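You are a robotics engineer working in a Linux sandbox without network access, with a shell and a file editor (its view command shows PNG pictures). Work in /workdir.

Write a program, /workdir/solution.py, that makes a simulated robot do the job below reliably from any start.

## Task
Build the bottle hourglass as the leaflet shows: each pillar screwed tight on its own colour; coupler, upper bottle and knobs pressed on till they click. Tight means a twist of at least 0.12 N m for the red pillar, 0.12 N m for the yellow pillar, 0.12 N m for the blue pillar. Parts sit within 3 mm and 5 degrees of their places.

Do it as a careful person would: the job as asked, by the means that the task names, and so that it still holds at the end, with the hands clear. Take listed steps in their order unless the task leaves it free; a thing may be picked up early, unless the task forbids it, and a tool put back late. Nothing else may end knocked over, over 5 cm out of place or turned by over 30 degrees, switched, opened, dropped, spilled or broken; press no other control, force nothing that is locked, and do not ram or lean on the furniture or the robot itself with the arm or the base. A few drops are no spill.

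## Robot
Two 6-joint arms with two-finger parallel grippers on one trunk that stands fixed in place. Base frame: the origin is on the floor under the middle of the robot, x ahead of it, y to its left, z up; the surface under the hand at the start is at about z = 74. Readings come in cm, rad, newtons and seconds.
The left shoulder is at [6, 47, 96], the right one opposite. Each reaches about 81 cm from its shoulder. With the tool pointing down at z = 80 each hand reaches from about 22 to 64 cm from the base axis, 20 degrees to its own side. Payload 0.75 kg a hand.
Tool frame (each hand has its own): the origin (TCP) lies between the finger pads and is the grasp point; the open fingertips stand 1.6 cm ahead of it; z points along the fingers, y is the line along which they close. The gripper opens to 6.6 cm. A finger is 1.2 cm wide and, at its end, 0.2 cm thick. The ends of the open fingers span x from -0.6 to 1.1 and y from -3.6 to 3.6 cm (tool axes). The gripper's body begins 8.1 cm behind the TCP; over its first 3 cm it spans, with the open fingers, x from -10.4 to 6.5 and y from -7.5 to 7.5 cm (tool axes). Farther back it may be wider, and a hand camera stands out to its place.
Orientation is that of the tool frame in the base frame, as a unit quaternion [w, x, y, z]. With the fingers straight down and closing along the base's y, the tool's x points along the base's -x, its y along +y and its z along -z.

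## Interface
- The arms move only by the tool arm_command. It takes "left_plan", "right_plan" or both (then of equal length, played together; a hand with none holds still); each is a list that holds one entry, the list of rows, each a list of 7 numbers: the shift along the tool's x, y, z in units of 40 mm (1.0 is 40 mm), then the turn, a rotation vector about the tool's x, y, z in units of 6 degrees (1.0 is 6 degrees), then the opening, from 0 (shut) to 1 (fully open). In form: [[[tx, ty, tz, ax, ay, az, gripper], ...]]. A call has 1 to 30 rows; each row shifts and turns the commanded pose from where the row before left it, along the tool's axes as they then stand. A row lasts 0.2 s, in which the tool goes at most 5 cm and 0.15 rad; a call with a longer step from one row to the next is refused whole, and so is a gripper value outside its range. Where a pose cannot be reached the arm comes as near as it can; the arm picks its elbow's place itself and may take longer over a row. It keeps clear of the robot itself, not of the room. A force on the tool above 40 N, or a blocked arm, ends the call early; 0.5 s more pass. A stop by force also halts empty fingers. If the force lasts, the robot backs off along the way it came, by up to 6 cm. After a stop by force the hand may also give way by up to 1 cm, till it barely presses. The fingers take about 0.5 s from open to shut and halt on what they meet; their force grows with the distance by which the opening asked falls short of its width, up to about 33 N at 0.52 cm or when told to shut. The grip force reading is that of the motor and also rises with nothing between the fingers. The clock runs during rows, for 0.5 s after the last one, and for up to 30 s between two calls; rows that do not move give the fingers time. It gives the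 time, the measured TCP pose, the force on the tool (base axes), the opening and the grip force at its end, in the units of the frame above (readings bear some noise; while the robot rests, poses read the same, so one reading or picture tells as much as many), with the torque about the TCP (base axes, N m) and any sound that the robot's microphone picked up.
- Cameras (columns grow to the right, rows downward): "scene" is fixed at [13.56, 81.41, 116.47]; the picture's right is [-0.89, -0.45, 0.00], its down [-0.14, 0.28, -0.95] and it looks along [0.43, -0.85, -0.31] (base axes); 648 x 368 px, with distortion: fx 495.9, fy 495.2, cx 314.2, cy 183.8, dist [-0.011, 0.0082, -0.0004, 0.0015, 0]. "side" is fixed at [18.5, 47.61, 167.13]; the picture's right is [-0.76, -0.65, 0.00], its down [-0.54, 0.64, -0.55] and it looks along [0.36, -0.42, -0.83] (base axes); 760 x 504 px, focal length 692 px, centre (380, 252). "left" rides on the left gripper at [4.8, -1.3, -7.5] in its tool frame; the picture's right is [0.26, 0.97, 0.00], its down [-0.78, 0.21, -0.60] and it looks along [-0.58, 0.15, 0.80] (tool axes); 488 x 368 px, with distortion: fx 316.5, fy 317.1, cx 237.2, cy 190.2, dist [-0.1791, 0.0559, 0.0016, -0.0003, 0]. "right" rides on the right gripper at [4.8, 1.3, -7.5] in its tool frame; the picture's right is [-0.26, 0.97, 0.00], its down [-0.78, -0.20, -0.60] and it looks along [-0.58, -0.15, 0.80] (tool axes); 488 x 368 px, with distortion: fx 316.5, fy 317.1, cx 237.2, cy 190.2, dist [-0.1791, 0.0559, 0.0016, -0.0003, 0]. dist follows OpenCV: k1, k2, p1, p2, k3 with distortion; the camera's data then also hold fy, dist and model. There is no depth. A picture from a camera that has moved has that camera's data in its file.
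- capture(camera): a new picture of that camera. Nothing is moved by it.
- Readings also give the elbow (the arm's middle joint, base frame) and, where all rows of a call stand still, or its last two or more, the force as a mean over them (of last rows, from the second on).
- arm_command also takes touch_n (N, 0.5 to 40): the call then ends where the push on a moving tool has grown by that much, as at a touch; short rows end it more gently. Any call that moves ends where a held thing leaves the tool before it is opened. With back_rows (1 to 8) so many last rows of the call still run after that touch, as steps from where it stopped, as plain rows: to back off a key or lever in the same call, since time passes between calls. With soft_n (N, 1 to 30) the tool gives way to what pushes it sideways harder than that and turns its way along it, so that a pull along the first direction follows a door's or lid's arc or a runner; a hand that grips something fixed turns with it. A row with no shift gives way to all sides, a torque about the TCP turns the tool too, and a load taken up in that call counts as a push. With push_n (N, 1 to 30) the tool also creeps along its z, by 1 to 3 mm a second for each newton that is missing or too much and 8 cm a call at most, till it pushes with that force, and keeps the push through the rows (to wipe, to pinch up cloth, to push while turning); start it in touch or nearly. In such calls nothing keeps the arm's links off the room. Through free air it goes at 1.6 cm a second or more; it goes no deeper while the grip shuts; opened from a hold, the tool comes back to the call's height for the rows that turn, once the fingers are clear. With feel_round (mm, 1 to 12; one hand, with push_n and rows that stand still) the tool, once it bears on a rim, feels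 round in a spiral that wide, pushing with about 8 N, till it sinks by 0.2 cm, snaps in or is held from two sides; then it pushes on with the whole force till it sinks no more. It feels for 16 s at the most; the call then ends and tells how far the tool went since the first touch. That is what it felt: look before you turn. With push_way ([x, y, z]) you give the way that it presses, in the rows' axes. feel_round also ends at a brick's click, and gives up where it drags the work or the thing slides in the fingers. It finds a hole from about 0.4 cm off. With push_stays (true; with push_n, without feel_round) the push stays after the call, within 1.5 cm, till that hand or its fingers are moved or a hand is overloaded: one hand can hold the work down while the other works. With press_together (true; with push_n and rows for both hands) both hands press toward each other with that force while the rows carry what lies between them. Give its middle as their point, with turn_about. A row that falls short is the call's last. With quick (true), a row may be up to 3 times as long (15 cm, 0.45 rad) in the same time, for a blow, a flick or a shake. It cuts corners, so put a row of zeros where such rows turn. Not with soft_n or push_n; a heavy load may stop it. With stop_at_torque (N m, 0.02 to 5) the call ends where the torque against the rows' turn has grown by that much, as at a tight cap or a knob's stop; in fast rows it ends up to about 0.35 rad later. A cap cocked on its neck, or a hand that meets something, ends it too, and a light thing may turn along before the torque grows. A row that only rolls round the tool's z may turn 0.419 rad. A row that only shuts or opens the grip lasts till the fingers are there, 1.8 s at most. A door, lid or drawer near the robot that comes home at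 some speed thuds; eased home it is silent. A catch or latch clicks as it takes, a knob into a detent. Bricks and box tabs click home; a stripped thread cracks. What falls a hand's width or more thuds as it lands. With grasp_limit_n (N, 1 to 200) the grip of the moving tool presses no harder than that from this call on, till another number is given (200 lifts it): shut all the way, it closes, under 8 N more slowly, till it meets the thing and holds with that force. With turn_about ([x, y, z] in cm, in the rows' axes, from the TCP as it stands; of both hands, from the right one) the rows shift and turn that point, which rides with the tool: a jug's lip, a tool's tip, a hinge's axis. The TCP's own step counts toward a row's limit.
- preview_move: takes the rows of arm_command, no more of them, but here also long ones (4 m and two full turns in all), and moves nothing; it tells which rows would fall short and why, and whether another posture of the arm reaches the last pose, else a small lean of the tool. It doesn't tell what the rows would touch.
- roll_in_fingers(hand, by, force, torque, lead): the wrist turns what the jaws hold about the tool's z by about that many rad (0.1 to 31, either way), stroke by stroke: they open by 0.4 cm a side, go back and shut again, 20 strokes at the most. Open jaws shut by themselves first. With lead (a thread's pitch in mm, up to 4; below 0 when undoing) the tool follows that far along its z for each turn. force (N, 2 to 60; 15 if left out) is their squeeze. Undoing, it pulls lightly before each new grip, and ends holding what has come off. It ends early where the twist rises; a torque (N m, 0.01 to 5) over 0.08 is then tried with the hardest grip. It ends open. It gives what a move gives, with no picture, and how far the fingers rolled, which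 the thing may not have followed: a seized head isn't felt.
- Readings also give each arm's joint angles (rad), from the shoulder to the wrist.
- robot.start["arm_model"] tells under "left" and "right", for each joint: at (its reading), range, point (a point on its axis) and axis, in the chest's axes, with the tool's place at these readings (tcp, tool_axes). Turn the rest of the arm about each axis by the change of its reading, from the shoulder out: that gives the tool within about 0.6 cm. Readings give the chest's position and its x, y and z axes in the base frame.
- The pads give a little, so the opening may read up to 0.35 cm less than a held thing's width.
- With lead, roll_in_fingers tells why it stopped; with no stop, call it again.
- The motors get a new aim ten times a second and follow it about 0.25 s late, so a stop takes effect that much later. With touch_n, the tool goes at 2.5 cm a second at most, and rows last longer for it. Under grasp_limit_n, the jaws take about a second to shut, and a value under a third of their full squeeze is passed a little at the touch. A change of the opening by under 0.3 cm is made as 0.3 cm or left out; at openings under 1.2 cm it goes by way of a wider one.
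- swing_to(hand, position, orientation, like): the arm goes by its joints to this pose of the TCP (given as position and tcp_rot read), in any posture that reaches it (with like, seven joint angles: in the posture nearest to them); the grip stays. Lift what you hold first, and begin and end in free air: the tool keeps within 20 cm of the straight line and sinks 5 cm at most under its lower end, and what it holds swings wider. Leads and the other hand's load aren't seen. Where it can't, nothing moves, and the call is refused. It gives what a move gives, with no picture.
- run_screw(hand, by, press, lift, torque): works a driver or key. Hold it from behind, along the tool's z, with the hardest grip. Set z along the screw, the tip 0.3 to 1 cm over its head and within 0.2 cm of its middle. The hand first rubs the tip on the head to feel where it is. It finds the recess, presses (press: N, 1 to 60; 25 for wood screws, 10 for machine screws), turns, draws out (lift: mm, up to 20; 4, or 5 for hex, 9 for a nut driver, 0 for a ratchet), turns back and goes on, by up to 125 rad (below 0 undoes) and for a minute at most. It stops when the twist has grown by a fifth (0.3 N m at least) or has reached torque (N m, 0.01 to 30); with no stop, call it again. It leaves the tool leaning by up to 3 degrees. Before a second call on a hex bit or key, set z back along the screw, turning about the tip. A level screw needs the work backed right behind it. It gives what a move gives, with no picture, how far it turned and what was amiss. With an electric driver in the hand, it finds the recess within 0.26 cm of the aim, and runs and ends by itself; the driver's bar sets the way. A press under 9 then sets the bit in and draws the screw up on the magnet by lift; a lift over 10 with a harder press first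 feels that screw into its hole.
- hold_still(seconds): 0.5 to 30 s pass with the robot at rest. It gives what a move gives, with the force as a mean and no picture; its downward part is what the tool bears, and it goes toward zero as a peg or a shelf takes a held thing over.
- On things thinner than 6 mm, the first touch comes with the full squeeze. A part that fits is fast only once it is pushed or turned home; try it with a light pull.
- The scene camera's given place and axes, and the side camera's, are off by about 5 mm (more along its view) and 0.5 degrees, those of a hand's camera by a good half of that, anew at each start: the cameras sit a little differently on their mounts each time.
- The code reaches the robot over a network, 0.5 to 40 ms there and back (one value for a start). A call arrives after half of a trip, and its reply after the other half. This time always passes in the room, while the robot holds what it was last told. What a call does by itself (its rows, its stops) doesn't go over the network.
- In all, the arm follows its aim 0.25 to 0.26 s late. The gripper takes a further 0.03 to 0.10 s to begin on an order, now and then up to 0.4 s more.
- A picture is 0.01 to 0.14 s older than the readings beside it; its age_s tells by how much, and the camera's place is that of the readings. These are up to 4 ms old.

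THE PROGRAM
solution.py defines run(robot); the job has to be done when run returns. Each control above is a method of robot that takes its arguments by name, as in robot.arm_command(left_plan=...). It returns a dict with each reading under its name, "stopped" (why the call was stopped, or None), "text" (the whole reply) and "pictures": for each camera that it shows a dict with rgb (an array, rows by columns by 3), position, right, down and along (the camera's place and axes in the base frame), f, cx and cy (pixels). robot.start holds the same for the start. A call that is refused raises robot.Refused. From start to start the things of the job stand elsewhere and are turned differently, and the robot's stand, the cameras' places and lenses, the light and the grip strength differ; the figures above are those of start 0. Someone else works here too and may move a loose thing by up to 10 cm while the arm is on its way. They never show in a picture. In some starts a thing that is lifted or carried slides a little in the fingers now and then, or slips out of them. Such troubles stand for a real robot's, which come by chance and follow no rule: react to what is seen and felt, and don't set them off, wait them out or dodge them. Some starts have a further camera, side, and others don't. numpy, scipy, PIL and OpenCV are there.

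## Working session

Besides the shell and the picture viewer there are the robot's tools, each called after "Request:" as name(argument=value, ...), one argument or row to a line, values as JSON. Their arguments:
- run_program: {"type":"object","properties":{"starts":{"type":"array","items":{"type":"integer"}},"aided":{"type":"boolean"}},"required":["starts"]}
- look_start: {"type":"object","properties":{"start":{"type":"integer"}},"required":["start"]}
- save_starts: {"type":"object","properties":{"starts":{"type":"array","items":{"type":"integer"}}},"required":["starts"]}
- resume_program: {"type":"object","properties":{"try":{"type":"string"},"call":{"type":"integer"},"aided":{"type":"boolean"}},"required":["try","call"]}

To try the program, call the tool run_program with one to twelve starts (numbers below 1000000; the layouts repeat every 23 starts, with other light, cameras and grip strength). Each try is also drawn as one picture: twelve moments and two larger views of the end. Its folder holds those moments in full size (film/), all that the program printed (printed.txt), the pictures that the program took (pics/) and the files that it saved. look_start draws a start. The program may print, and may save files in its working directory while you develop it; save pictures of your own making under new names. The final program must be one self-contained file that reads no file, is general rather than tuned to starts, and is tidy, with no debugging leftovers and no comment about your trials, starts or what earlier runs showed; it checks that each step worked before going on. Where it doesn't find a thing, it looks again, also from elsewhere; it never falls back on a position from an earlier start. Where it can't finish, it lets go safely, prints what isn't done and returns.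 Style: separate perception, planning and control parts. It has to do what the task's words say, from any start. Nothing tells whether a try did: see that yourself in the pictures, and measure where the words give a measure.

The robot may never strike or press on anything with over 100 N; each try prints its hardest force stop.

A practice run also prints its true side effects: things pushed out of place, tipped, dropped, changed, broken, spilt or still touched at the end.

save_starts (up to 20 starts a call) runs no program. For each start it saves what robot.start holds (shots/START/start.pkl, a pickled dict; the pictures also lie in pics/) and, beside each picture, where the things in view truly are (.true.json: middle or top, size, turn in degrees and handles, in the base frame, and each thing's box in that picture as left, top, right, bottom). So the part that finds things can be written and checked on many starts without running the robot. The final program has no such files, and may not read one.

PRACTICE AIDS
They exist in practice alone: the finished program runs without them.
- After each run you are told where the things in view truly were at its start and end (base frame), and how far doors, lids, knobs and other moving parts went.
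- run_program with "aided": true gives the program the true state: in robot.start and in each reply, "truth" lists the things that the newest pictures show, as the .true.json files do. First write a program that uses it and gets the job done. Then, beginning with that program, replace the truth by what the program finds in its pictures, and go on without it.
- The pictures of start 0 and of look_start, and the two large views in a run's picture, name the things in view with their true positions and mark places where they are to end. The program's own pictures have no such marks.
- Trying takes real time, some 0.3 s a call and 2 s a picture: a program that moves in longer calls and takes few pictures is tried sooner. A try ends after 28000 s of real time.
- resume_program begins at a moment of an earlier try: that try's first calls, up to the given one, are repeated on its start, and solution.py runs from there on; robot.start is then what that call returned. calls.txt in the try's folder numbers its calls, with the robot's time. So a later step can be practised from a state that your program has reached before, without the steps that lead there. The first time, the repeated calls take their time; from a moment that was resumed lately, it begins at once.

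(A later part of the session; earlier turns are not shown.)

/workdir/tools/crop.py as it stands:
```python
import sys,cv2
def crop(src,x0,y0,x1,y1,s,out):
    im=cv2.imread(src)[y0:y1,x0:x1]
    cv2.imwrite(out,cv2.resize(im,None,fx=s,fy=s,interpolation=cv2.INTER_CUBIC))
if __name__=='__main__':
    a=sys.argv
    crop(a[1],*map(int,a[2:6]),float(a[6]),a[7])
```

View /workdir/v/a.png

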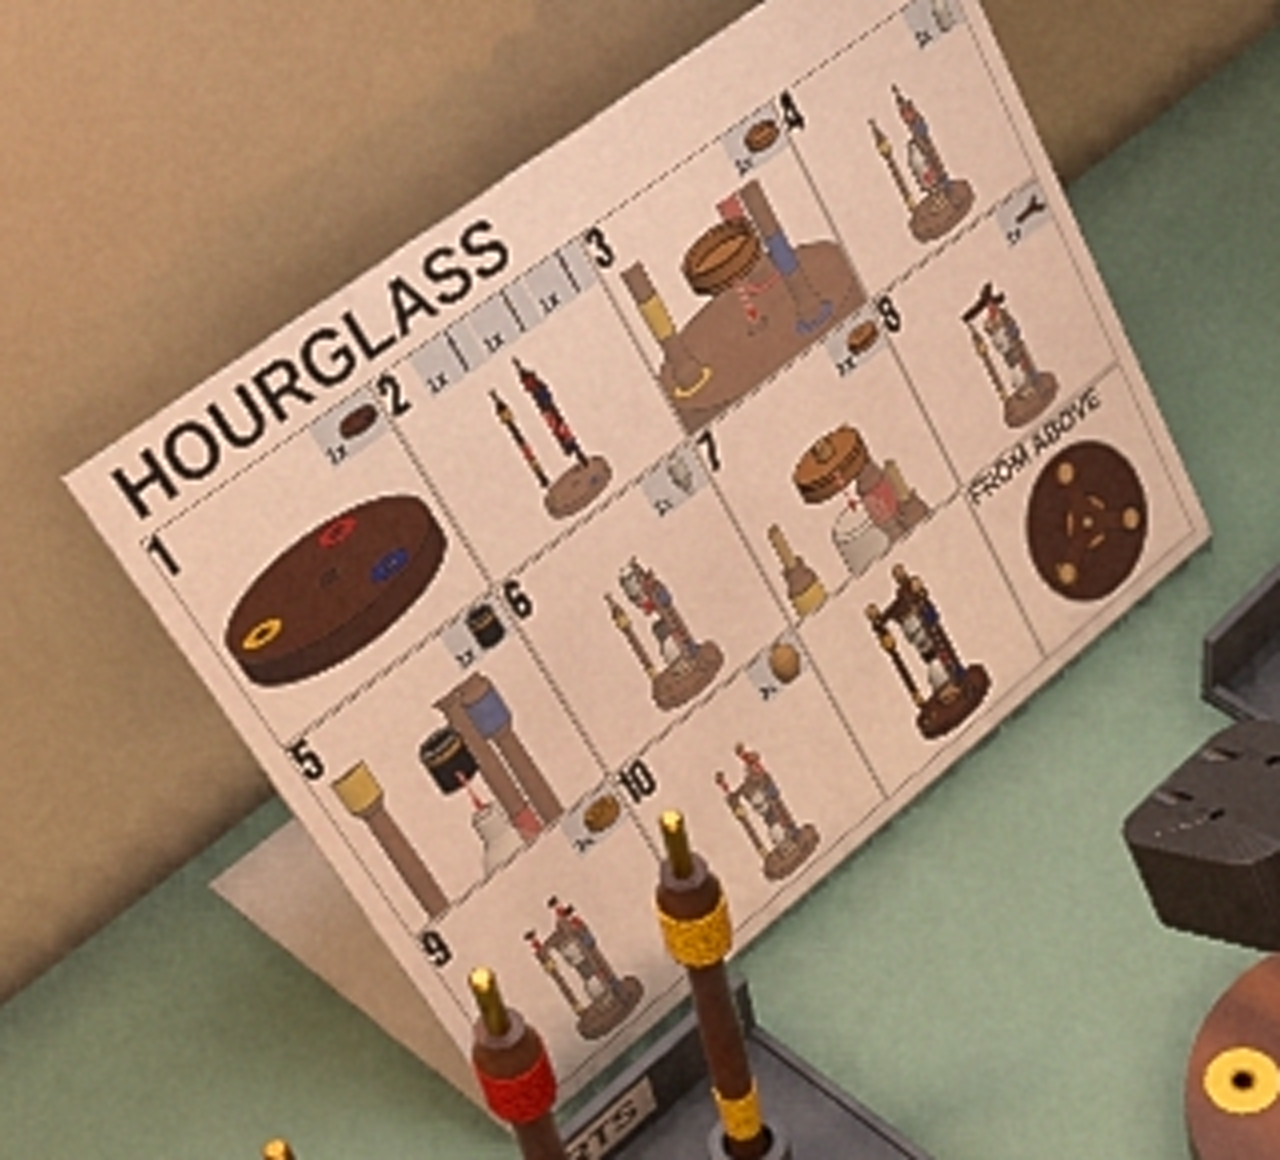

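View /workdir/v/b.png

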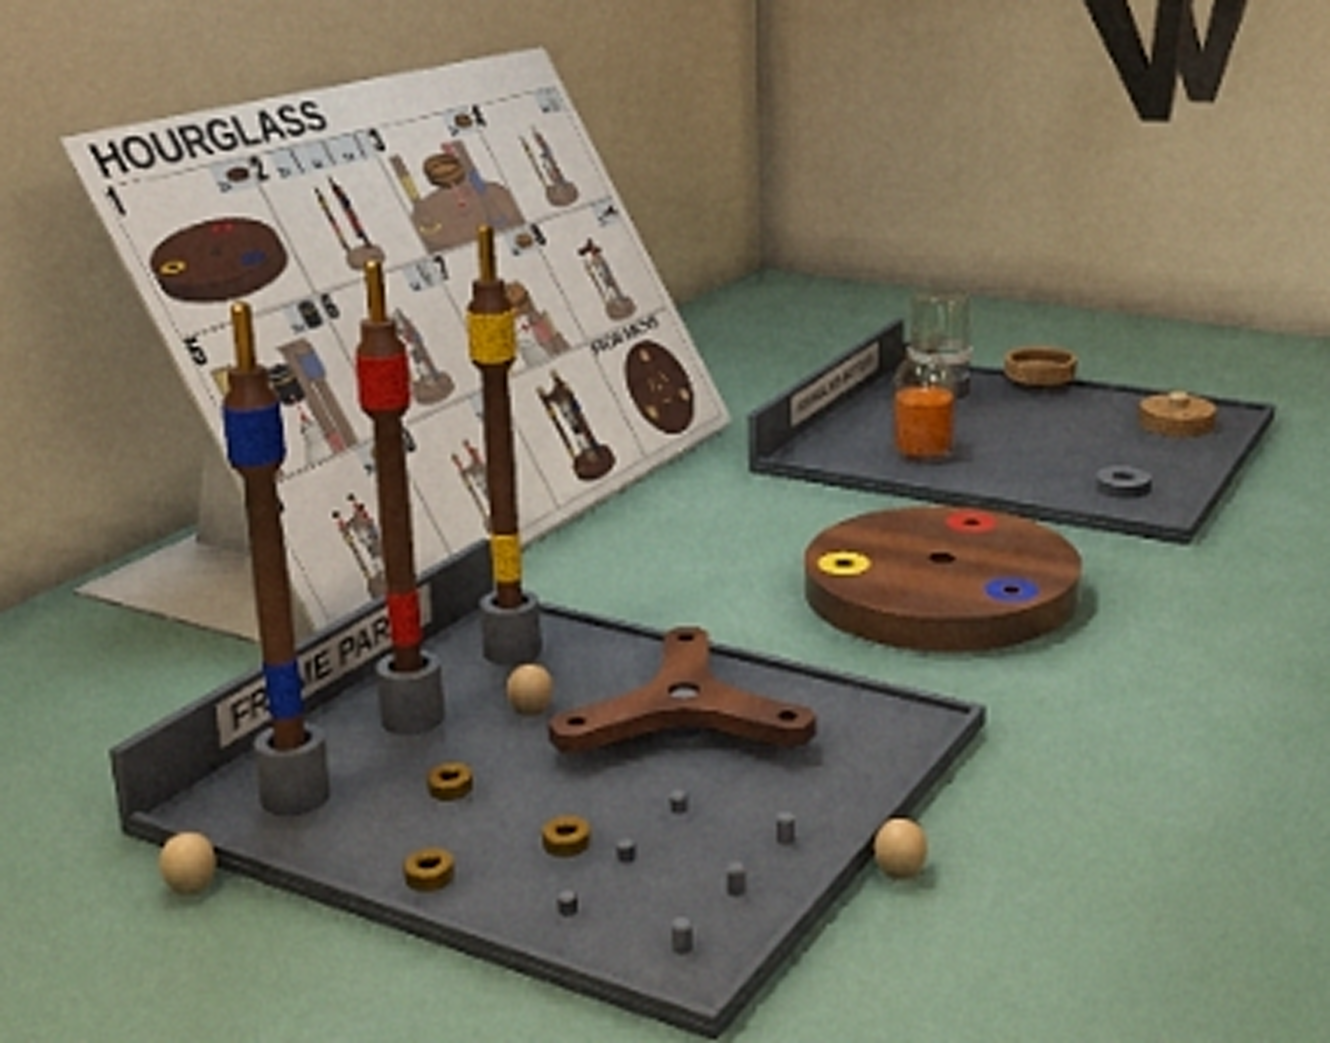

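```bash
cd /workdir; cat > tools/mont.py <<'E'
import sys,cv2,numpy as np
def mont(ims,cols,out=None,labels=None):
    h=max(i.shape[0] for i in ims); w=max(i.shape[1] for i in ims)
    rows=(len(ims)+cols-1)//cols
    M=np.zeros((rows*h,cols*w,3),np.uint8)
    for k,i in enumerate(ims):
        r,c=divmod(k,cols); M[r*h:r*h+i.shape[0],c*w:c*w+i.shape[1]]=i
        if labels: cv2.putText(M,str(labels[k]),(c*w+3,r*h+14),0,0.5,(0,255,255),1)
    if out: cv2.imwrite(out,M)
    return M
if __name__=='__main__':
    out,cols,s=sys.argv[1],int(sys.argv[2]),float(sys.argv[3]); fs=sys.argv[4:]
    mont([cv2.resize(cv2.imread(f),None,fx=s,fy=s,interpolation=cv2.INTER_AREA if s<1 else cv2.INTER_CUBIC) for f in fs],cols,out,[f.split('/')[-1][:-4] if 'shots' not in f else f.split('/')[1] for f in fs])
E
python3 tools/mont.py v/a.png 3 0.85 shots/{1,3,8,11,16,19,21,27,28}/pics/000_scene.png
python3 tools/mont.py v/b.png 3 0.72 shots/{1,3,8,11,16,19,21,27,28}/pics/000_side.png
```

```text
(no output)
```

View /workdir/v/a.png

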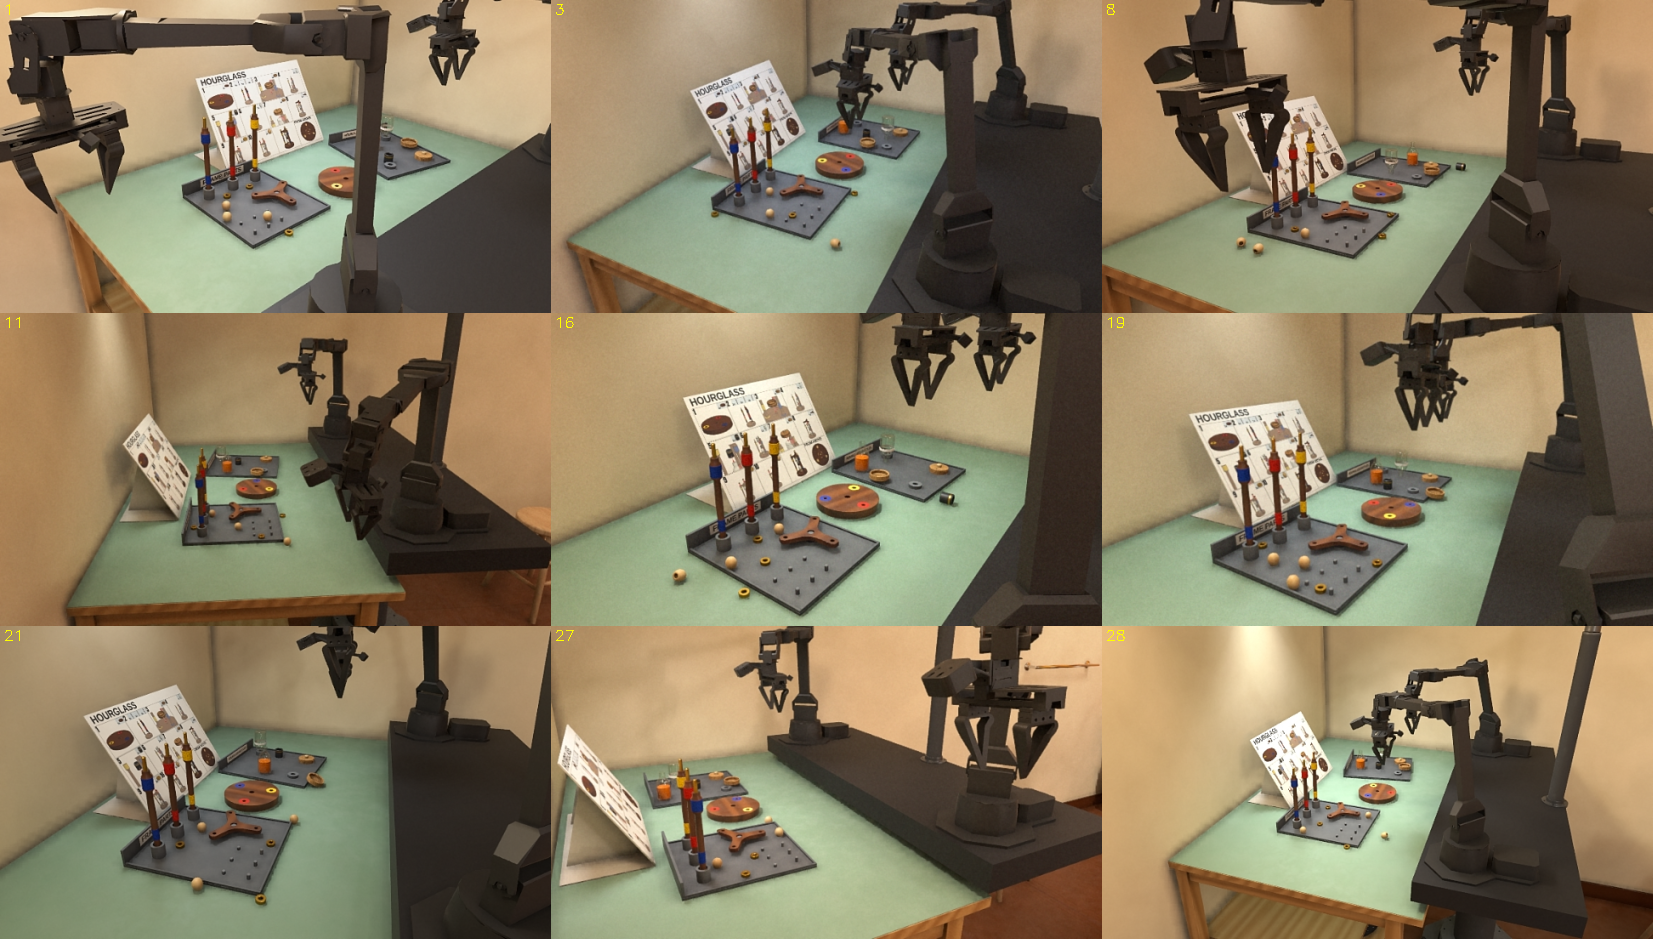

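View /workdir/v/b.png

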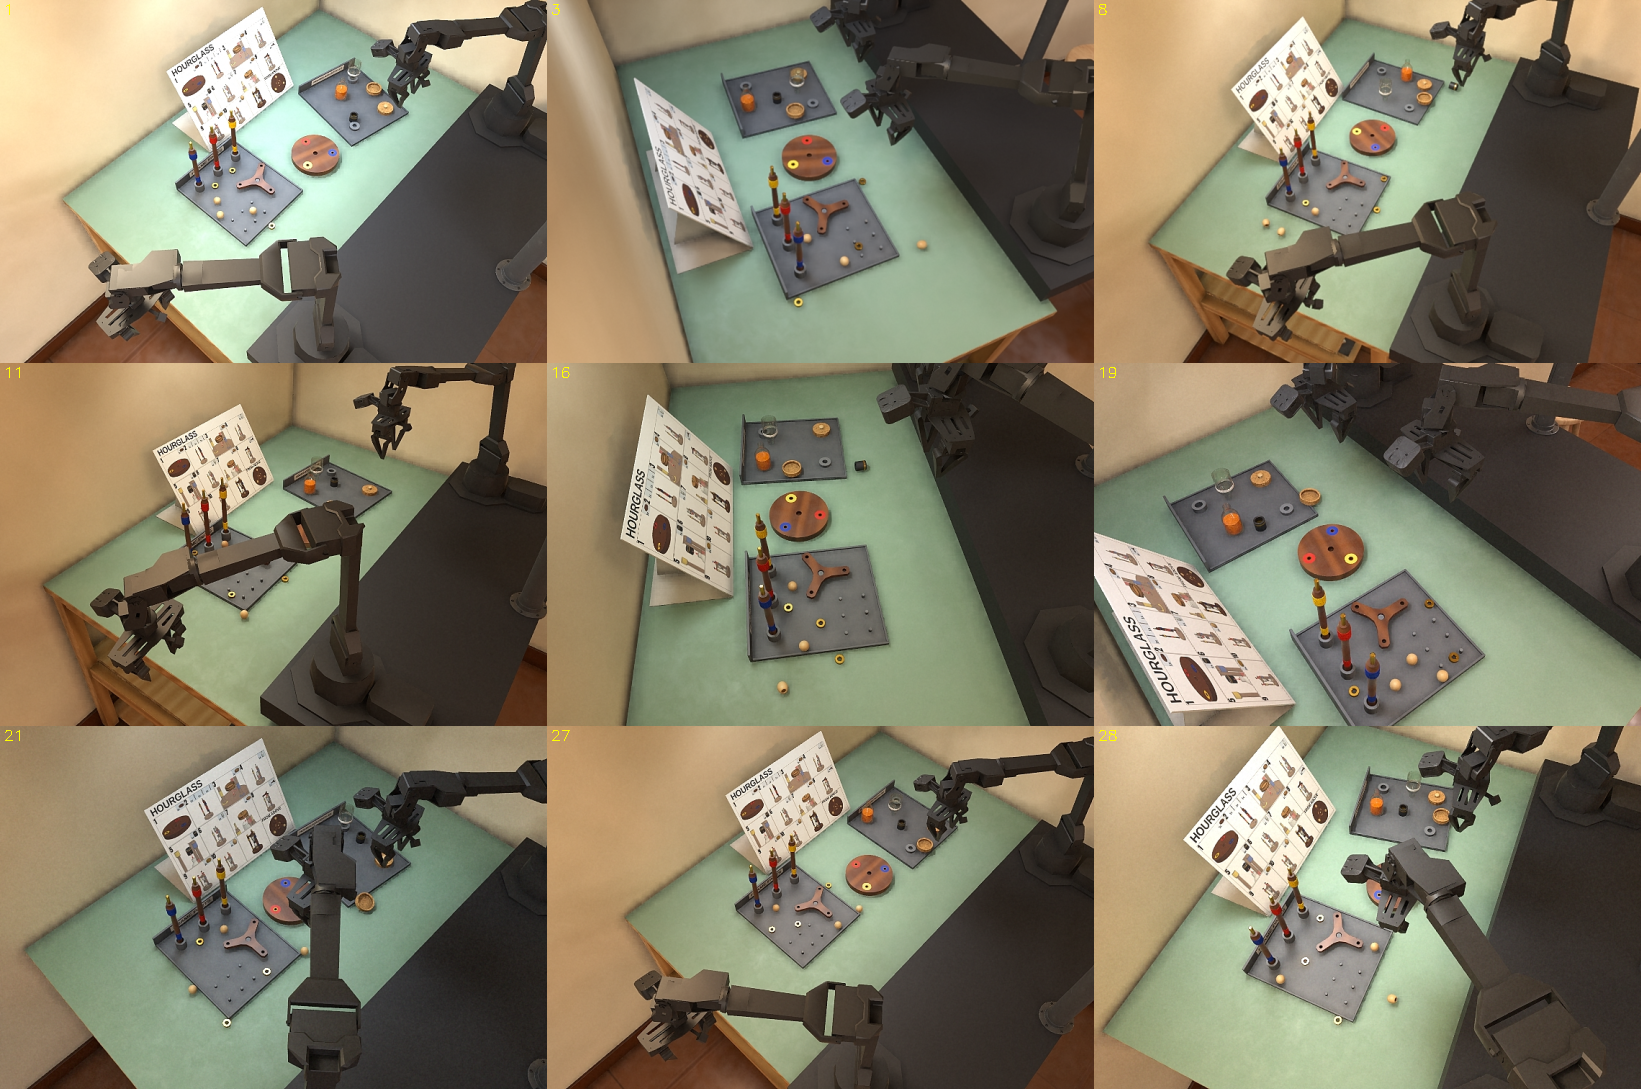

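```bash
cd /workdir
mkdir -p exp; cat > exp/base.py <<'E'
import numpy as np, cv2, time, pickle
from scipy.spatial.transform import Rotation as Rot
np.set_printoptions(precision=2,suppress=True,linewidth=200)
def q2R(q): return Rot.from_quat([q[1],q[2],q[3],q[0]]).as_matrix()
def R2q(R):
    q=Rot.from_matrix(R).as_quat(); return [float(q[3]),float(q[0]),float(q[1]),float(q[2])]
def rv(v): return Rot.from_rotvec(v).as_matrix()
def unit(v): v=np.array(v,float); return v/np.linalg.norm(v)
def frame(z,x):
    z=unit(z); x=np.array(x,float); x=unit(x-z*(x@z)); return np.c_[x,np.cross(z,x),z]
DOWN=frame([0,0,-1],[-1,0,0])
def pose(r,h): return np.array(r[h+'_position'],float), q2R(r[h+'_tcp_rot'])
def rows_between(p0,R0,p1,R1,g,step=3.0,astep=0.12,n=None):
    w=Rot.from_matrix(R0.T@R1).as_rotvec()
    n=n or int(max(1,np.ceil(np.linalg.norm(p1-p0)/step),np.ceil(np.linalg.norm(w)/astep)))
    rows=[];R=R0
    for i in range(n):
        d=R.T@(p1-p0)/n
        rows.append([*map(float,d/4),*map(float,np.degrees(w/n)/6),float(g)]); R=R@rv(w/n)
    return rows
def look_pose(h,cam_pos,target,up=(0,0,1)):
    s=1 if h=='left' else -1
    C=np.c_[[0.26*s,0.97,0],[-0.78,0.21*s,-0.6],[-0.58,0.15*s,0.8]]
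    u,_,vt=np.linalg.svd(C);C=u@vt
    z=unit(np.array(target,float)-cam_pos); d=-np.array(up,float); d=unit(d-z*(d@z))
    W=np.c_[np.cross(d,z),d,z]; R=W@C.T
    return np.array(cam_pos,float)-R@np.array([4.8,-1.3*s,-7.5]),R
E
cat > exp/e1.py <<'E'
def run(robot):
    r=robot.start
    print([m for m in dir(robot) if not m.startswith('_')])
    t=time.time()
    p,R=pose(r,'right')
    r=robot.arm_command(right_plan=[[[0,0,0,0,0,0,1]]*2]); print(time.time()-t, r.keys(), r['pictures'].keys(), r['text'])
    for k in range(3):
        r=robot.arm_command(right_plan=[[[0,0,0,0,0,0,1]]*2]); print(pose(r,'right')[0])
    for k in range(4):
        r=robot.arm_command(right_plan=[[[0,0,0.05,0,0,0,1]]]); print('down2',r['t'],pose(r,'right')[0])
    for k in range(4):
        r=robot.arm_command(right_plan=[[[0,0,-0.05,0,0,0,1]]]); print('up2',r['t'],pose(r,'right')[0])
    t=time.time()
    r=robot.capture(camera='right'); print(time.time()-t, r.keys(), r['text'])
    r=robot.preview_move(right_plan=[[[0,0,20,0,0,0,1]]]); print(r)
    r=robot.swing_to(hand='left',position=[30,40,110],orientation=R2q(DOWN)); print(r['text'])
    # leaflet
    for cam,tg in [([52,-6,112],[78,-3,88]),([58,-10,106],[78,-8,90]),([58,0,106],[78,3,90]),([58,-3,98],[74,-2,82])]:
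        p,R=look_pose('right',np.array(cam,float),tg,up=(0,0,-1))
        try:
            r=robot.swing_to(hand='right',position=list(map(float,p)),orientation=R2q(R)); print(p,pose(r,'right')[0],r['right_joint angles'],r['stopped'],r['t'])
            robot.capture(camera='right')
        except robot.Refused as e: print('refused',e)
    robot.capture(camera='scene')
E
cat > mk.sh <<'E'
#!/bin/bash
cat "$@" > /workdir/solution.py
E
chmod +x mk.sh; ./mk.sh exp/base.py exp/e1.py
```

```text
(no output)
```

Request:
run_program(
  starts=[0],
  aided=true,
)

```text
start 0: the program ran to its end; ended at 11 s after 20 calls; force stops 0; side effects: none; picture: runs/003_start0/film.png
truly, at the start (base frame, cm): hourglass foot middle [48.5, -2.0, 75.1], turned -175.0 degrees; brass collar middle [55.7, 34.2, 75.0], turned -33.0 degrees; brass collar middle [52.1, 29.6, 75.0], turned 156.0 degrees; brass collar middle [59.3, 28.3, 75.0], turned 40.0 degrees; three-armed yoke middle [51.6, 18.5, 76.0], turned 90.0 degrees; cork cup middle [56.2, -39.0, 75.7], turned 158.0 degrees; cork cup middle [44.2, -34.7, 75.7], turned -88.0 degrees; sand-filled mini bottle middle [58.0, -21.0, 79.1], turned -74.0 degrees; red pillar middle [65.0, 24.0, 86.0], turned -90.0 degrees; ball knob middle [60.5, 20.6, 75.7], turned -84.0 degrees; yellow pillar middle [65.0, 16.0, 86.0], turned -90.0 degrees; ball knob middle [39.0, 24.1, 75.1], turned 58.0 degrees; blue pillar middle [65.0, 32.0, 86.0], turned -90.0 degrees; ball knob middle [64.8, 38.4, 75.1], turned -118.0 degrees; neck coupler middle [64.7, -35.6, 76.1], turned -172.0 degrees; empty mini bottle middle [60.6, -29.7, 79.1], turned -83.0 degrees
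truly, at the end (base frame, cm): hourglass foot middle [48.5, -2.0, 75.1], turned -175.0 degrees; brass collar middle [55.7, 34.2, 75.0], turned -33.0 degrees; brass collar middle [52.1, 29.6, 75.0], turned 156.0 degrees; brass collar middle [59.3, 28.3, 75.0], turned 40.0 degrees; three-armed yoke middle [51.6, 18.5, 76.0], turned 90.0 degrees; cork cup middle [56.2, -39.0, 75.7], turned 158.0 degrees; cork cup middle [44.2, -34.7, 75.7], turned -88.0 degrees; sand-filled mini bottle middle [58.0, -21.0, 79.1], turned -74.0 degrees; red pillar middle [65.0, 24.0, 86.0], turned -90.0 degrees; ball knob middle [60.5, 20.6, 75.7], turned -84.0 degrees; yellow pillar middle [65.0, 16.0, 86.0], turned -90.0 degrees; ball knob middle [39.0, 24.1, 75.1], turned 58.0 degrees; blue pillar middle [65.0, 32.0, 86.0], turned -90.0 degrees; ball knob middle [64.8, 38.4, 75.1], turned -118.0 degrees; neck coupler middle [64.7, -35.6, 76.1], turned -172.0 degrees; empty mini bottle middle [60.6, -29.7, 79.1], turned -83.0 degrees
6, 18.5, 76.0], 'size': [12.4, 10.9, 1.0], 'yaw': 90.0, 'tilt': 0, 'foot_top_z': [75.5, 76.5]}, {'name': 'cork cup', 'centre': [56.2, -39.0, 75.7], 'size': [5.4, 5.4, 2.3], 'yaw': 158.0, 'tilt': 0, 'foot_top_z': [74.6, 76.9]}, {'name': 'cork cup', 'centre': [44.2, -34.7, 75.7], 'size': [5.4, 5.4, 2.3], 'yaw': -88.0, 'tilt': 180, 'foot_top_z': [74.6, 76.9]}, {'name': 'sand-filled mini bottle', 'centre': [58.0, -21.0, 79.1], 'size': [4.4, 4.4, 9.0], 'yaw': -74.0, 'tilt': 0, 'foot_top_z': [74.6, 83.6]}, {'name': 'red pillar', 'centre': [65.0, 24.0, 86.0], 'size': [2.2, 2.2, 22.7], 'yaw': -90.0, 'tilt': 0, 'foot_top_z': [74.7, 97.4]}, {'name': 'ball knob', 'centre': [60.5, 20.6, 75.7], 'size': [2.2, 2.1, 2.3], 'yaw': -84.0, 'tilt': 0, 'foot_top_z': [74.6, 76.9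]}, {'name': 'yellow pillar', 'centre': [65.0, 16.0, 86.0], 'size': [2.2, 2.2, 22.7], 'yaw': -90.0, 'tilt': 0, 'foot_top_z': [74.7, 97.4]}, {'name': 'ball knob', 'centre': [39.0, 24.1, 75.1], 'size': [2.2, 2.1, 2.3], 'yaw': 58.0, 'tilt': 0, 'foot_top_z': [74.0, 76.3]}, {'name': 'blue pillar', 'centre': [65.0, 32.0, 86.0], 'size': [2.2, 2.2, 22.7], 'yaw': -90.0, 'tilt': 0, 'foot_top_z': [74.7, 97.4]}, {'name': 'ball knob', 'centre': [64.8, 38.4, 75.1], 'size': [2.2, 2.1, 2.3], 'yaw': -118.0, 'tilt': 0, 'foot_top_z': [74.0, 76.3]}, {'name': 'neck coupler', 'centre': [64.7, -35.6, 76.1], 'size': [2.8, 2.8, 3.0], 'yaw': -172.0, 'tilt': 0, 'foot_top_z': [74.6, 77.6]}, {'name': 'empty mini bottle', 'centre': [60.6, -29.7, 79.1], 'size': [4.4, 4.4, 9.0], 'yaw': -83.0, 'tilt': 0, 'foot_top_z': [74.6, 83.6]}], 'pictures': {}}
t: 10.6
left_position: [30.27, 39.85, 109.6]
left_tcp_rot: [-0.006, 0.001, 1.0, 0.003]
left_wrist_force: [4.3, -2.1, 2.5]
left_wrist_torque: [-0.02, -0.14, 0.07]
left_grip_width: 6.59
left_gripper_force: 0.0
left_joint angles: [0.29, -0.335, 0.0, 1.798, -0.003, 1.695, 0.286]
left_elbow: [1.9, 48.2, 126.3]
right_position: [26.98, -10.34, 106.16]
right_tcp_rot: [-0.007, -0.002, 1.0, -0.012]
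right_wrist_force: [-2.2, -6.7, -4.6]
right_wrist_torque: [0.06, -0.07, -0.04]
right_grip_width: 6.59
right_gripper_force: 0.1
right_joint angles: [1.051, 0.239, 0.0, 1.251, 0.0, 1.679, 1.045]
right_elbow: [12.4, -35.8, 123.72]
chest position: [0.03, 0.0, 96.0]
chest axes: [[1.0, 0.0001, 0.0], [-0.0001, 1.0, 0.0], [0.0, 0.0, 1.0]]
refused it found no way there; nothing moved
refused it found no way there; nothing moved
refused it found no way there; nothing moved
refused it found no way there; nothing moved
```

```bash
cd /workdir; ls -R runs/003_start0 | head -40; cut -c1-420 runs/003_start0/printed.txt | head -90 | grep -v "^left_\|^chest"; cat runs/003_start0/calls.txt | cut -c1-200
```

```text
runs/003_start0:
calls.txt
film
film.png
pics
printed.txt
solution.py

runs/003_start0/film:
00_0s.png
01_0s.png
02_5s.png
03_5s.png
04_5s.png
05_11s.png
06_11s.png
07_11s.png
08_11s.png
09_11s.png
10_11s.png
11_11s.png

runs/003_start0/pics:
000_left.json
000_left.png
000_right.json
000_right.png
000_scene.json
000_scene.png
000_side.json
000_side.png
014_right.json
014_right.png
022_scene.json
022_scene.png
['Refused', 'start']
0.8924422264099121 dict_keys(['stopped', 'text', 't', 'left_position', 'left_tcp_rot', 'left_wrist_force', 'left_mean force', 'left_wrist_torque', 'left_grip_width', 'left_gripper_force', 'left_joint angles', 'left_elbow', 'right_position', 'right_tcp_rot', 'right_wrist_force', 'right_mean force', 'right_wrist_torque', 'right_grip_width', 'right_gripper_force', 'right_joint angles', 'right_elbow', "right joints allow
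right_position: [26.97, -10.34, 106.45]
right_tcp_rot: [-0.006, -0.002, 1.0, -0.011]
right_wrist_force: [-0.8, -2.5, -2.0]
right_mean force: [-1.4, -2.39, -1.81]
right_wrist_torque: [0.1, 0.0, -0.01]
right_grip_width: 6.59
right_gripper_force: 0.1
right_joint angles: [1.051, 0.239, 0.0, 1.243, 0.0, 1.686, 1.045]
right_elbow: [12.4, -35.8, 123.72]
right joints allow a turn about the tool's z of: [1.92, -4.014]
[ 26.98 -10.34 106.45]
[ 26.98 -10.33 106.45]
[ 26.98 -10.33 106.46]
down2 4.3 [ 27.04 -10.22 106.44]
down2 5.0 [ 27.08 -10.21 106.27]
down2 5.8 [ 27.08 -10.17 106.13]
down2 6.5 [ 27.05 -10.19 105.92]
up2 7.2 [ 27.05 -10.19 105.92]
up2 7.9 [ 27.   -10.31 105.93]
up2 8.6 [ 26.96 -10.37 105.96]
up2 9.3 [ 26.97 -10.35 106.14]
0.8765864372253418 dict_keys(['stopped', 'text', 'taken', 'truth', 'pictures']) taken
{'stopped': None, 'text': 'right hand would fall short: row 1 (row 1: joint 2 at its end (1 is at the shoulder); short by 26.1 cm and 0.0 rad; no clear posture reaches the last pose from here)', 'right hand would fall short': 'row 1 (row 1: joint 2 at its end (1 is at the shoulder); short by 26.1 cm and 0.0 rad; no clear posture reaches the last pose from here)', 'truth': [{'name': 'hourglass foot', 'centre': [48.5, 
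t: 10.6
right_position: [26.98, -10.34, 106.16]
right_tcp_rot: [-0.007, -0.002, 1.0, -0.012]
right_wrist_force: [-2.2, -6.7, -4.6]
right_wrist_torque: [0.06, -0.07, -0.04]
right_grip_width: 6.59
right_gripper_force: 0.1
right_joint angles: [1.051, 0.239, 0.0, 1.251, 0.0, 1.679, 1.045]
right_elbow: [12.4, -35.8, 123.72]
refused it found no way there; nothing moved
refused it found no way there; nothing moved
refused it found no way there; nothing moved
refused it found no way there; nothing moved
1 0.9 s arm_command
2 1.9 s arm_command
3 2.8 s arm_command
4 3.6 s arm_command
5 4.3 s arm_command
6 5.0 s arm_command
7 5.8 s arm_command
8 6.5 s arm_command
9 7.2 s arm_command
10 7.9 s arm_command
11 8.6 s arm_command
12 9.3 s arm_command
13 9.3 s capture
14 9.3 s preview_move
15 10.6 s swing_to
16 10.6 s capture
```

```bash
cd /workdir
cat >> exp/base.py <<'E'
SIDE={'left':1,'right':-1}
def Ry(a): c,s=np.cos(a),np.sin(a); return np.array([[c,0,s],[0,1,0],[-s,0,c]])
def Rz(a): c,s=np.cos(a),np.sin(a); return np.array([[c,-s,0],[s,c,0],[0,0,1]])
LO=np.array([-3.054,-1.815,0.035,-3.054,-1.8326,-3.054]);HI=np.array([3.054,1.2217,3.1067,3.054,2.199,3.054])
def fk(h,q):
    s=SIDE[h]; A=Rz(-s*q[0]); S=np.array([6,47.*s,96])
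    E=S+A@Ry(q[1]+0.1963)@[0,0,30.58]; F=A@Ry(q[1]+q[2]); W=E+F@[0,0,30.]
    R=F@Rz(-s*q[3])@Ry(q[4])@Rz(-s*q[5]); return W+R[:,2]*19.97,R
def ik(h,p,R):
    s=SIDE[h]; w=p-R[:,2]*19.97-[6,47.*s,96]; d=np.linalg.norm(w); a,b=30.58,30.
    if d>a+b-0.01: return []
    az=np.arctan2(w[1],w[0]); t=np.arctan2(np.hypot(w[0],w[1]),w[2])
    u=t-np.arccos((a*a+d*d-b*b)/(2*a*d)); f=t+np.arccos((b*b+d*d-a*a)/(2*b*d))
    M=(Rz(az)@Ry(f)).T@R; out=[]
    for sg in (1,-1):
        q5=sg*np.arccos(np.clip(M[2,2],-1,1)); q4=np.arctan2(sg*M[1,2],sg*M[0,2]); q6=np.arctan2(sg*M[2,1],-sg*M[2,0])
        q=np.array([-s*az,u-0.1963,f-u+0.1963,-s*q4,q5,-s*q6])
        if (q>=LO).all() and (q<=HI).all(): out.append(q)
    return out
def q6(r,h): return np.delete(np.array(r[h+'_joint angles'],float),2)
def q7(q): return [float(x) for x in np.insert(q,2,0)]
def lean(h,p,pitch,daz=0,roll=0):
    az=np.arctan2(p[1]-47*SIDE[h],p[0]-6)+np.radians(daz)
    return Rz(az)@Ry(np.radians(90+pitch))@Rz(np.radians(roll))
def swing(robot,h,p,R):
    p=np.array(p,float); qs=ik(h,p,R)
    if not qs: print('no ik',p); return None
    q=min(qs,key=lambda q:abs(q[3])+0.3*abs(q[5]))
    try: r=robot.swing_to(hand=h,position=list(map(float,p)),orientation=R2q(R),like=q7(q))
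    except robot.Refused as e: print('refused',p,e); return None
    print('swing',p,pose(r,h)[0]-p,q6(r,h),r['stopped'],r['t']); return r
E
cat > /tmp/t.py <<'E'
exec(open('exp/base.py').read())
for s in [0,1,8,27]:
  r=pickle.load(open(f'shots/{s}/start.pkl','rb'))
  for h in SIDE:
    q=q6(r,h);p,R=fk(h,q);p0,R0=pose(r,h);print(p-p0,np.degrees(Rot.from_matrix(R.T@R0).as_rotvec()),q,ik(h,p0,R0))
m=r['arm_model']
print([m[h]['axis'] for h in SIDE])
E
python3 /tmp/t.py
cat > exp/e1.py <<'E'
def run(robot):
    swing(robot,'left',[25,55,110],DOWN)
    h='right'
    for p,pitch,daz in [([55,-12,104],60,-25),([62,-10,100],55,-30),([62,-2,100],50,-25),([64,-8,92],50,-30),([64,-2,92],45,-25),([63,-14,93],50,-30),
        ([50,-21,84],50,-25),([53,-29.7,84],50,-15),([60,-36.5,81],55,0),([51,-40,81],55,0),([40,-35,81],60,0),([46,-4,86],75,0)]:
        if swing(robot,h,p,lean(h,p,pitch,daz)): robot.capture(camera=h)
    swing(robot,'right',[25,-45,110],DOWN)
    h='left'
    for p,pitch,daz in [([40,35,105],80,0),([56,34,96],40,0),([56,34,84],50,0),([53,35,80],60,0),([47,22,84],75,0),([38,26,80],60,0)]:
        if swing(robot,h,p,lean(h,p,pitch,daz)): robot.capture(camera=h)
    robot.capture(camera='scene')
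E
./mk.sh exp/base.py exp/e1.py
```

```text
[-0.03 -0.03 -0.03] [-0.06 -0.14 -0.12] [0.88 0.13 1.38 0.   1.65 0.87] [array([ 0.88,  0.13,  1.38, -0.  ,  1.65,  0.88])]
[ 0.01  0.02 -0.01] [-0.08 -0.07  0.11] [1.05 0.24 1.24 0.   1.68 1.04] [array([ 1.05,  0.24,  1.25, -0.  ,  1.68,  1.05])]
[0.01 0.   0.01] [ 0.06 -0.13 -0.11] [-0.78  0.03  1.55 -0.    1.59 -0.77] [array([-0.78,  0.03,  1.55,  0.  ,  1.59, -0.77])]
[ 0.01 -0.01  0.01] [ 0.02 -0.02  0.06] [1.04 0.18 1.28 0.   1.7  1.04] [array([ 1.05,  0.19,  1.28, -0.  ,  1.7 ,  1.04])]
[ 0.02 -0.    0.  ] [ 0.06 -0.11 -0.11] [-0.71  0.03  1.52 -0.    1.61 -0.71] [array([-0.72,  0.03,  1.53, -0.  ,  1.61, -0.71])]
[ 0.06 -0.03  0.01] [ 0.02 -0.02 -0.06] [1.04 0.2  1.26 0.   1.71 1.04] [array([ 1.05,  0.2 ,  1.26, -0.  ,  1.71,  1.04])]
[0.03 0.   0.02] [ 0.03 -0.06 -0.11] [-0.69  0.04  1.45  0.    1.68 -0.69] [array([-0.7 ,  0.04,  1.45,  0.  ,  1.68, -0.69])]
[ 0.   -0.02  0.02] [ 0.02 -0.11  0.05] [0.88 0.15 1.46 0.   1.54 0.87] [array([0.88, 0.15, 1.46, 0.  , 1.54, 0.88])]
[[[0.0, 0.0, -1.0], [-0.6404, 0.768, 0.0], [0.0, 0.0, 0.0], [-0.6404, 0.768, 0.0], [-0.7654, -0.6382, -0.0832], [-0.6404, 0.768, 0.0001], [0.0217, 0.0179, 0.9996]], [[0.0, 0.0, 1.0], [-0.7717, 0.636, 0.0], [0.0, 0.0, 0.0], [-0.7717, 0.636, 0.0], [0.6353, 0.7709, -0.046], [-0.7716, 0.6361, 0.0013], [-0.0131, -0.0139, -0.9998]]]
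```

Request:
run_program(
  starts=[0],
)

```text
start 0: the program ran to its end; ended at 25 s after 33 calls; force stops 0; side effects: none; picture: runs/004_start0/film.png
truly, at the start (base frame, cm): hourglass foot middle [48.5, -2.0, 75.1], turned -175.0 degrees; brass collar middle [55.7, 34.2, 75.0], turned -33.0 degrees; brass collar middle [52.1, 29.6, 75.0], turned 156.0 degrees; brass collar middle [59.3, 28.3, 75.0], turned 40.0 degrees; three-armed yoke middle [51.6, 18.5, 76.0], turned 90.0 degrees; cork cup middle [56.2, -39.0, 75.7], turned 158.0 degrees; cork cup middle [44.2, -34.7, 75.7], turned -88.0 degrees; sand-filled mini bottle middle [58.0, -21.0, 79.1], turned -74.0 degrees; red pillar middle [65.0, 24.0, 86.0], turned -90.0 degrees; ball knob middle [60.5, 20.6, 75.7], turned -84.0 degrees; yellow pillar middle [65.0, 16.0, 86.0], turned -90.0 degrees; ball knob middle [39.0, 24.1, 75.1], turned 58.0 degrees; blue pillar middle [65.0, 32.0, 86.0], turned -90.0 degrees; ball knob middle [64.8, 38.4, 75.1], turned -118.0 degrees; neck coupler middle [64.7, -35.6, 76.1], turned -172.0 degrees; empty mini bottle middle [60.6, -29.7, 79.1], turned -83.0 degrees
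truly, at the end (base frame, cm): hourglass foot middle [48.5, -2.0, 75.1], turned -175.0 degrees; brass collar middle [55.7, 34.2, 75.0], turned -33.0 degrees; brass collar middle [52.1, 29.6, 75.0], turned 156.0 degrees; brass collar middle [59.3, 28.3, 75.0], turned 40.0 degrees; three-armed yoke middle [51.6, 18.5, 76.0], turned 90.0 degrees; cork cup middle [56.2, -39.0, 75.7], turned 158.0 degrees; cork cup middle [44.2, -34.7, 75.7], turned -88.0 degrees; sand-filled mini bottle middle [58.0, -21.0, 79.1], turned -74.0 degrees; red pillar middle [65.0, 24.0, 86.0], turned -90.0 degrees; ball knob middle [60.5, 20.6, 75.7], turned -84.0 degrees; yellow pillar middle [65.0, 16.0, 86.0], turned -90.0 degrees; ball knob middle [39.0, 24.1, 75.1], turned 58.0 degrees; blue pillar middle [65.0, 32.0, 86.0], turned -90.0 degrees; ball knob middle [64.8, 38.4, 75.1], turned -118.0 degrees; neck coupler middle [64.7, -35.6, 76.1], turned -172.0 degrees; empty mini bottle middle [60.6, -29.7, 79.1], turned -83.0 degrees
swing [ 25.  55. 110.] [ 0.21 -0.01 -0.28] [-0.39 -0.48  1.91 -0.    1.73 -0.4 ] None 2.2
swing [ 55. -12. 104.] [-0.21 -0.36 -1.4 ] [ 0.7   0.59  0.89 -0.26  1.24  0.56] None 3.4
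no ik [ 62. -10. 100.]
no ik [ 62.  -2. 100.]
swing [64. -8. 92.] [-0.22  0.03 -1.14] [ 0.7   1.09  0.43 -0.43  1.09  0.72] None 4.6
no ik [64. -2. 92.]
swing [ 63. -14.  93.] [-0.52 -0.07 -3.13] [ 0.64  0.83  0.95 -0.51  0.9   0.85] None 5.9
swing [ 50. -21.  84.] [-0.09 -0.48 -1.58] [ 0.67  0.49  1.89 -1.12  0.41  1.55] None 7.7
swing [ 53.  -29.7  84. ] [-0.31 -0.17 -1.43] [ 0.44  0.44  1.98 -1.22  0.24  1.48] None 8.7
swing [ 60.  -36.5  81. ] [-0.83  0.12 -0.96] [ 0.2   0.59  1.75 -0.01  0.22  0.01] None 10.7
swing [ 51. -40.  81.] [-0.45  0.16 -1.22] [ 0.16  0.4   2.14 -0.02  0.02  0.01] None 11.9
swing [ 40. -35.  81.] [-0.15 -0.24 -0.8 ] [ 0.34  0.21  2.44 -0.02 -0.01  0.02] None 12.9
swing [46. -4. 86.] [-0.32 -0.63 -1.18] [ 0.82  0.76  1.13 -0.    1.02  0.  ] None 15.1
swing [ 25. -45. 110.] [ 0.12  0.1  -0.22] [ 0.11 -0.54  1.94  0.    1.75  0.1 ] None 17.3
swing [ 40.  35. 105.] [-0.38  0.24 -0.75] [ 0.34 -0.1   1.76 -0.    1.34 -0.  ] None 18.8
swing [56. 34. 96.] [-0.26 -0.22 -0.57] [ 0.26  0.17  1.96  0.04  0.15 -0.04] None 20.8
swing [56. 34. 84.] [-0.74  0.17 -0.89] [ 0.26  0.43  1.96  0.03  0.08 -0.03] None 21.8
swing [53. 35. 80.] [-0.12 -0.18 -0.32] [ 0.25  0.48  1.96  0.01  0.19 -0.01] None 22.7
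swing [47. 22. 84.] [-0.78  0.49 -1.85] [ 0.55  0.47  1.75  0.    0.7  -0.  ] None 23.9
swing [38. 26. 80.] [-0.27  0.34 -0.96] [ 0.58  0.29  2.36  0.02  0.   -0.02] None 25.4
```

```bash
cd /workdir; ls runs/004_start0/pics/*.png | tr '\n' ' '; P=runs/004_start0/pics; python3 - <<'E'
import glob,cv2,sys
sys.path.insert(0,'tools'); from mont import mont
fs=sorted(glob.glob('runs/004_start0/pics/*.png'))[4:]
ims=[cv2.rotate(cv2.imread(f),cv2.ROTATE_180) for f in fs[:-1]]
mont([cv2.resize(i,None,fx=1.7,fy=1.7,interpolation=cv2.INTER_CUBIC) for i in ims[:3]],2,'v/a.png')
mont([cv2.resize(i,None,fx=1.3,fy=1.3,interpolation=cv2.INTER_CUBIC) for i in ims[3:9]],3,'v/b.png')
mont([cv2.resize(i,None,fx=1.3,fy=1.3,interpolation=cv2.INTER_CUBIC) for i in ims[9:]],3,'v/c.png')
E
```

```text
runs/004_start0/pics/000_left.png runs/004_start0/pics/000_right.png runs/004_start0/pics/000_scene.png runs/004_start0/pics/000_side.png runs/004_start0/pics/003_right.png runs/004_start0/pics/005_right.png runs/004_start0/pics/008_right.png runs/004_start0/pics/010_right.png runs/004_start0/pics/012_right.png runs/004_start0/pics/014_right.png runs/004_start0/pics/017_right.png runs/004_start0/pics/019_right.png runs/004_start0/pics/021_right.png runs/004_start0/pics/025_left.png runs/004_start0/pics/027_left.png runs/004_start0/pics/029_left.png runs/004_start0/pics/032_left.png runs/004_start0/pics/034_left.png runs/004_start0/pics/036_left.png runs/004_start0/pics/037_scene.png 
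```

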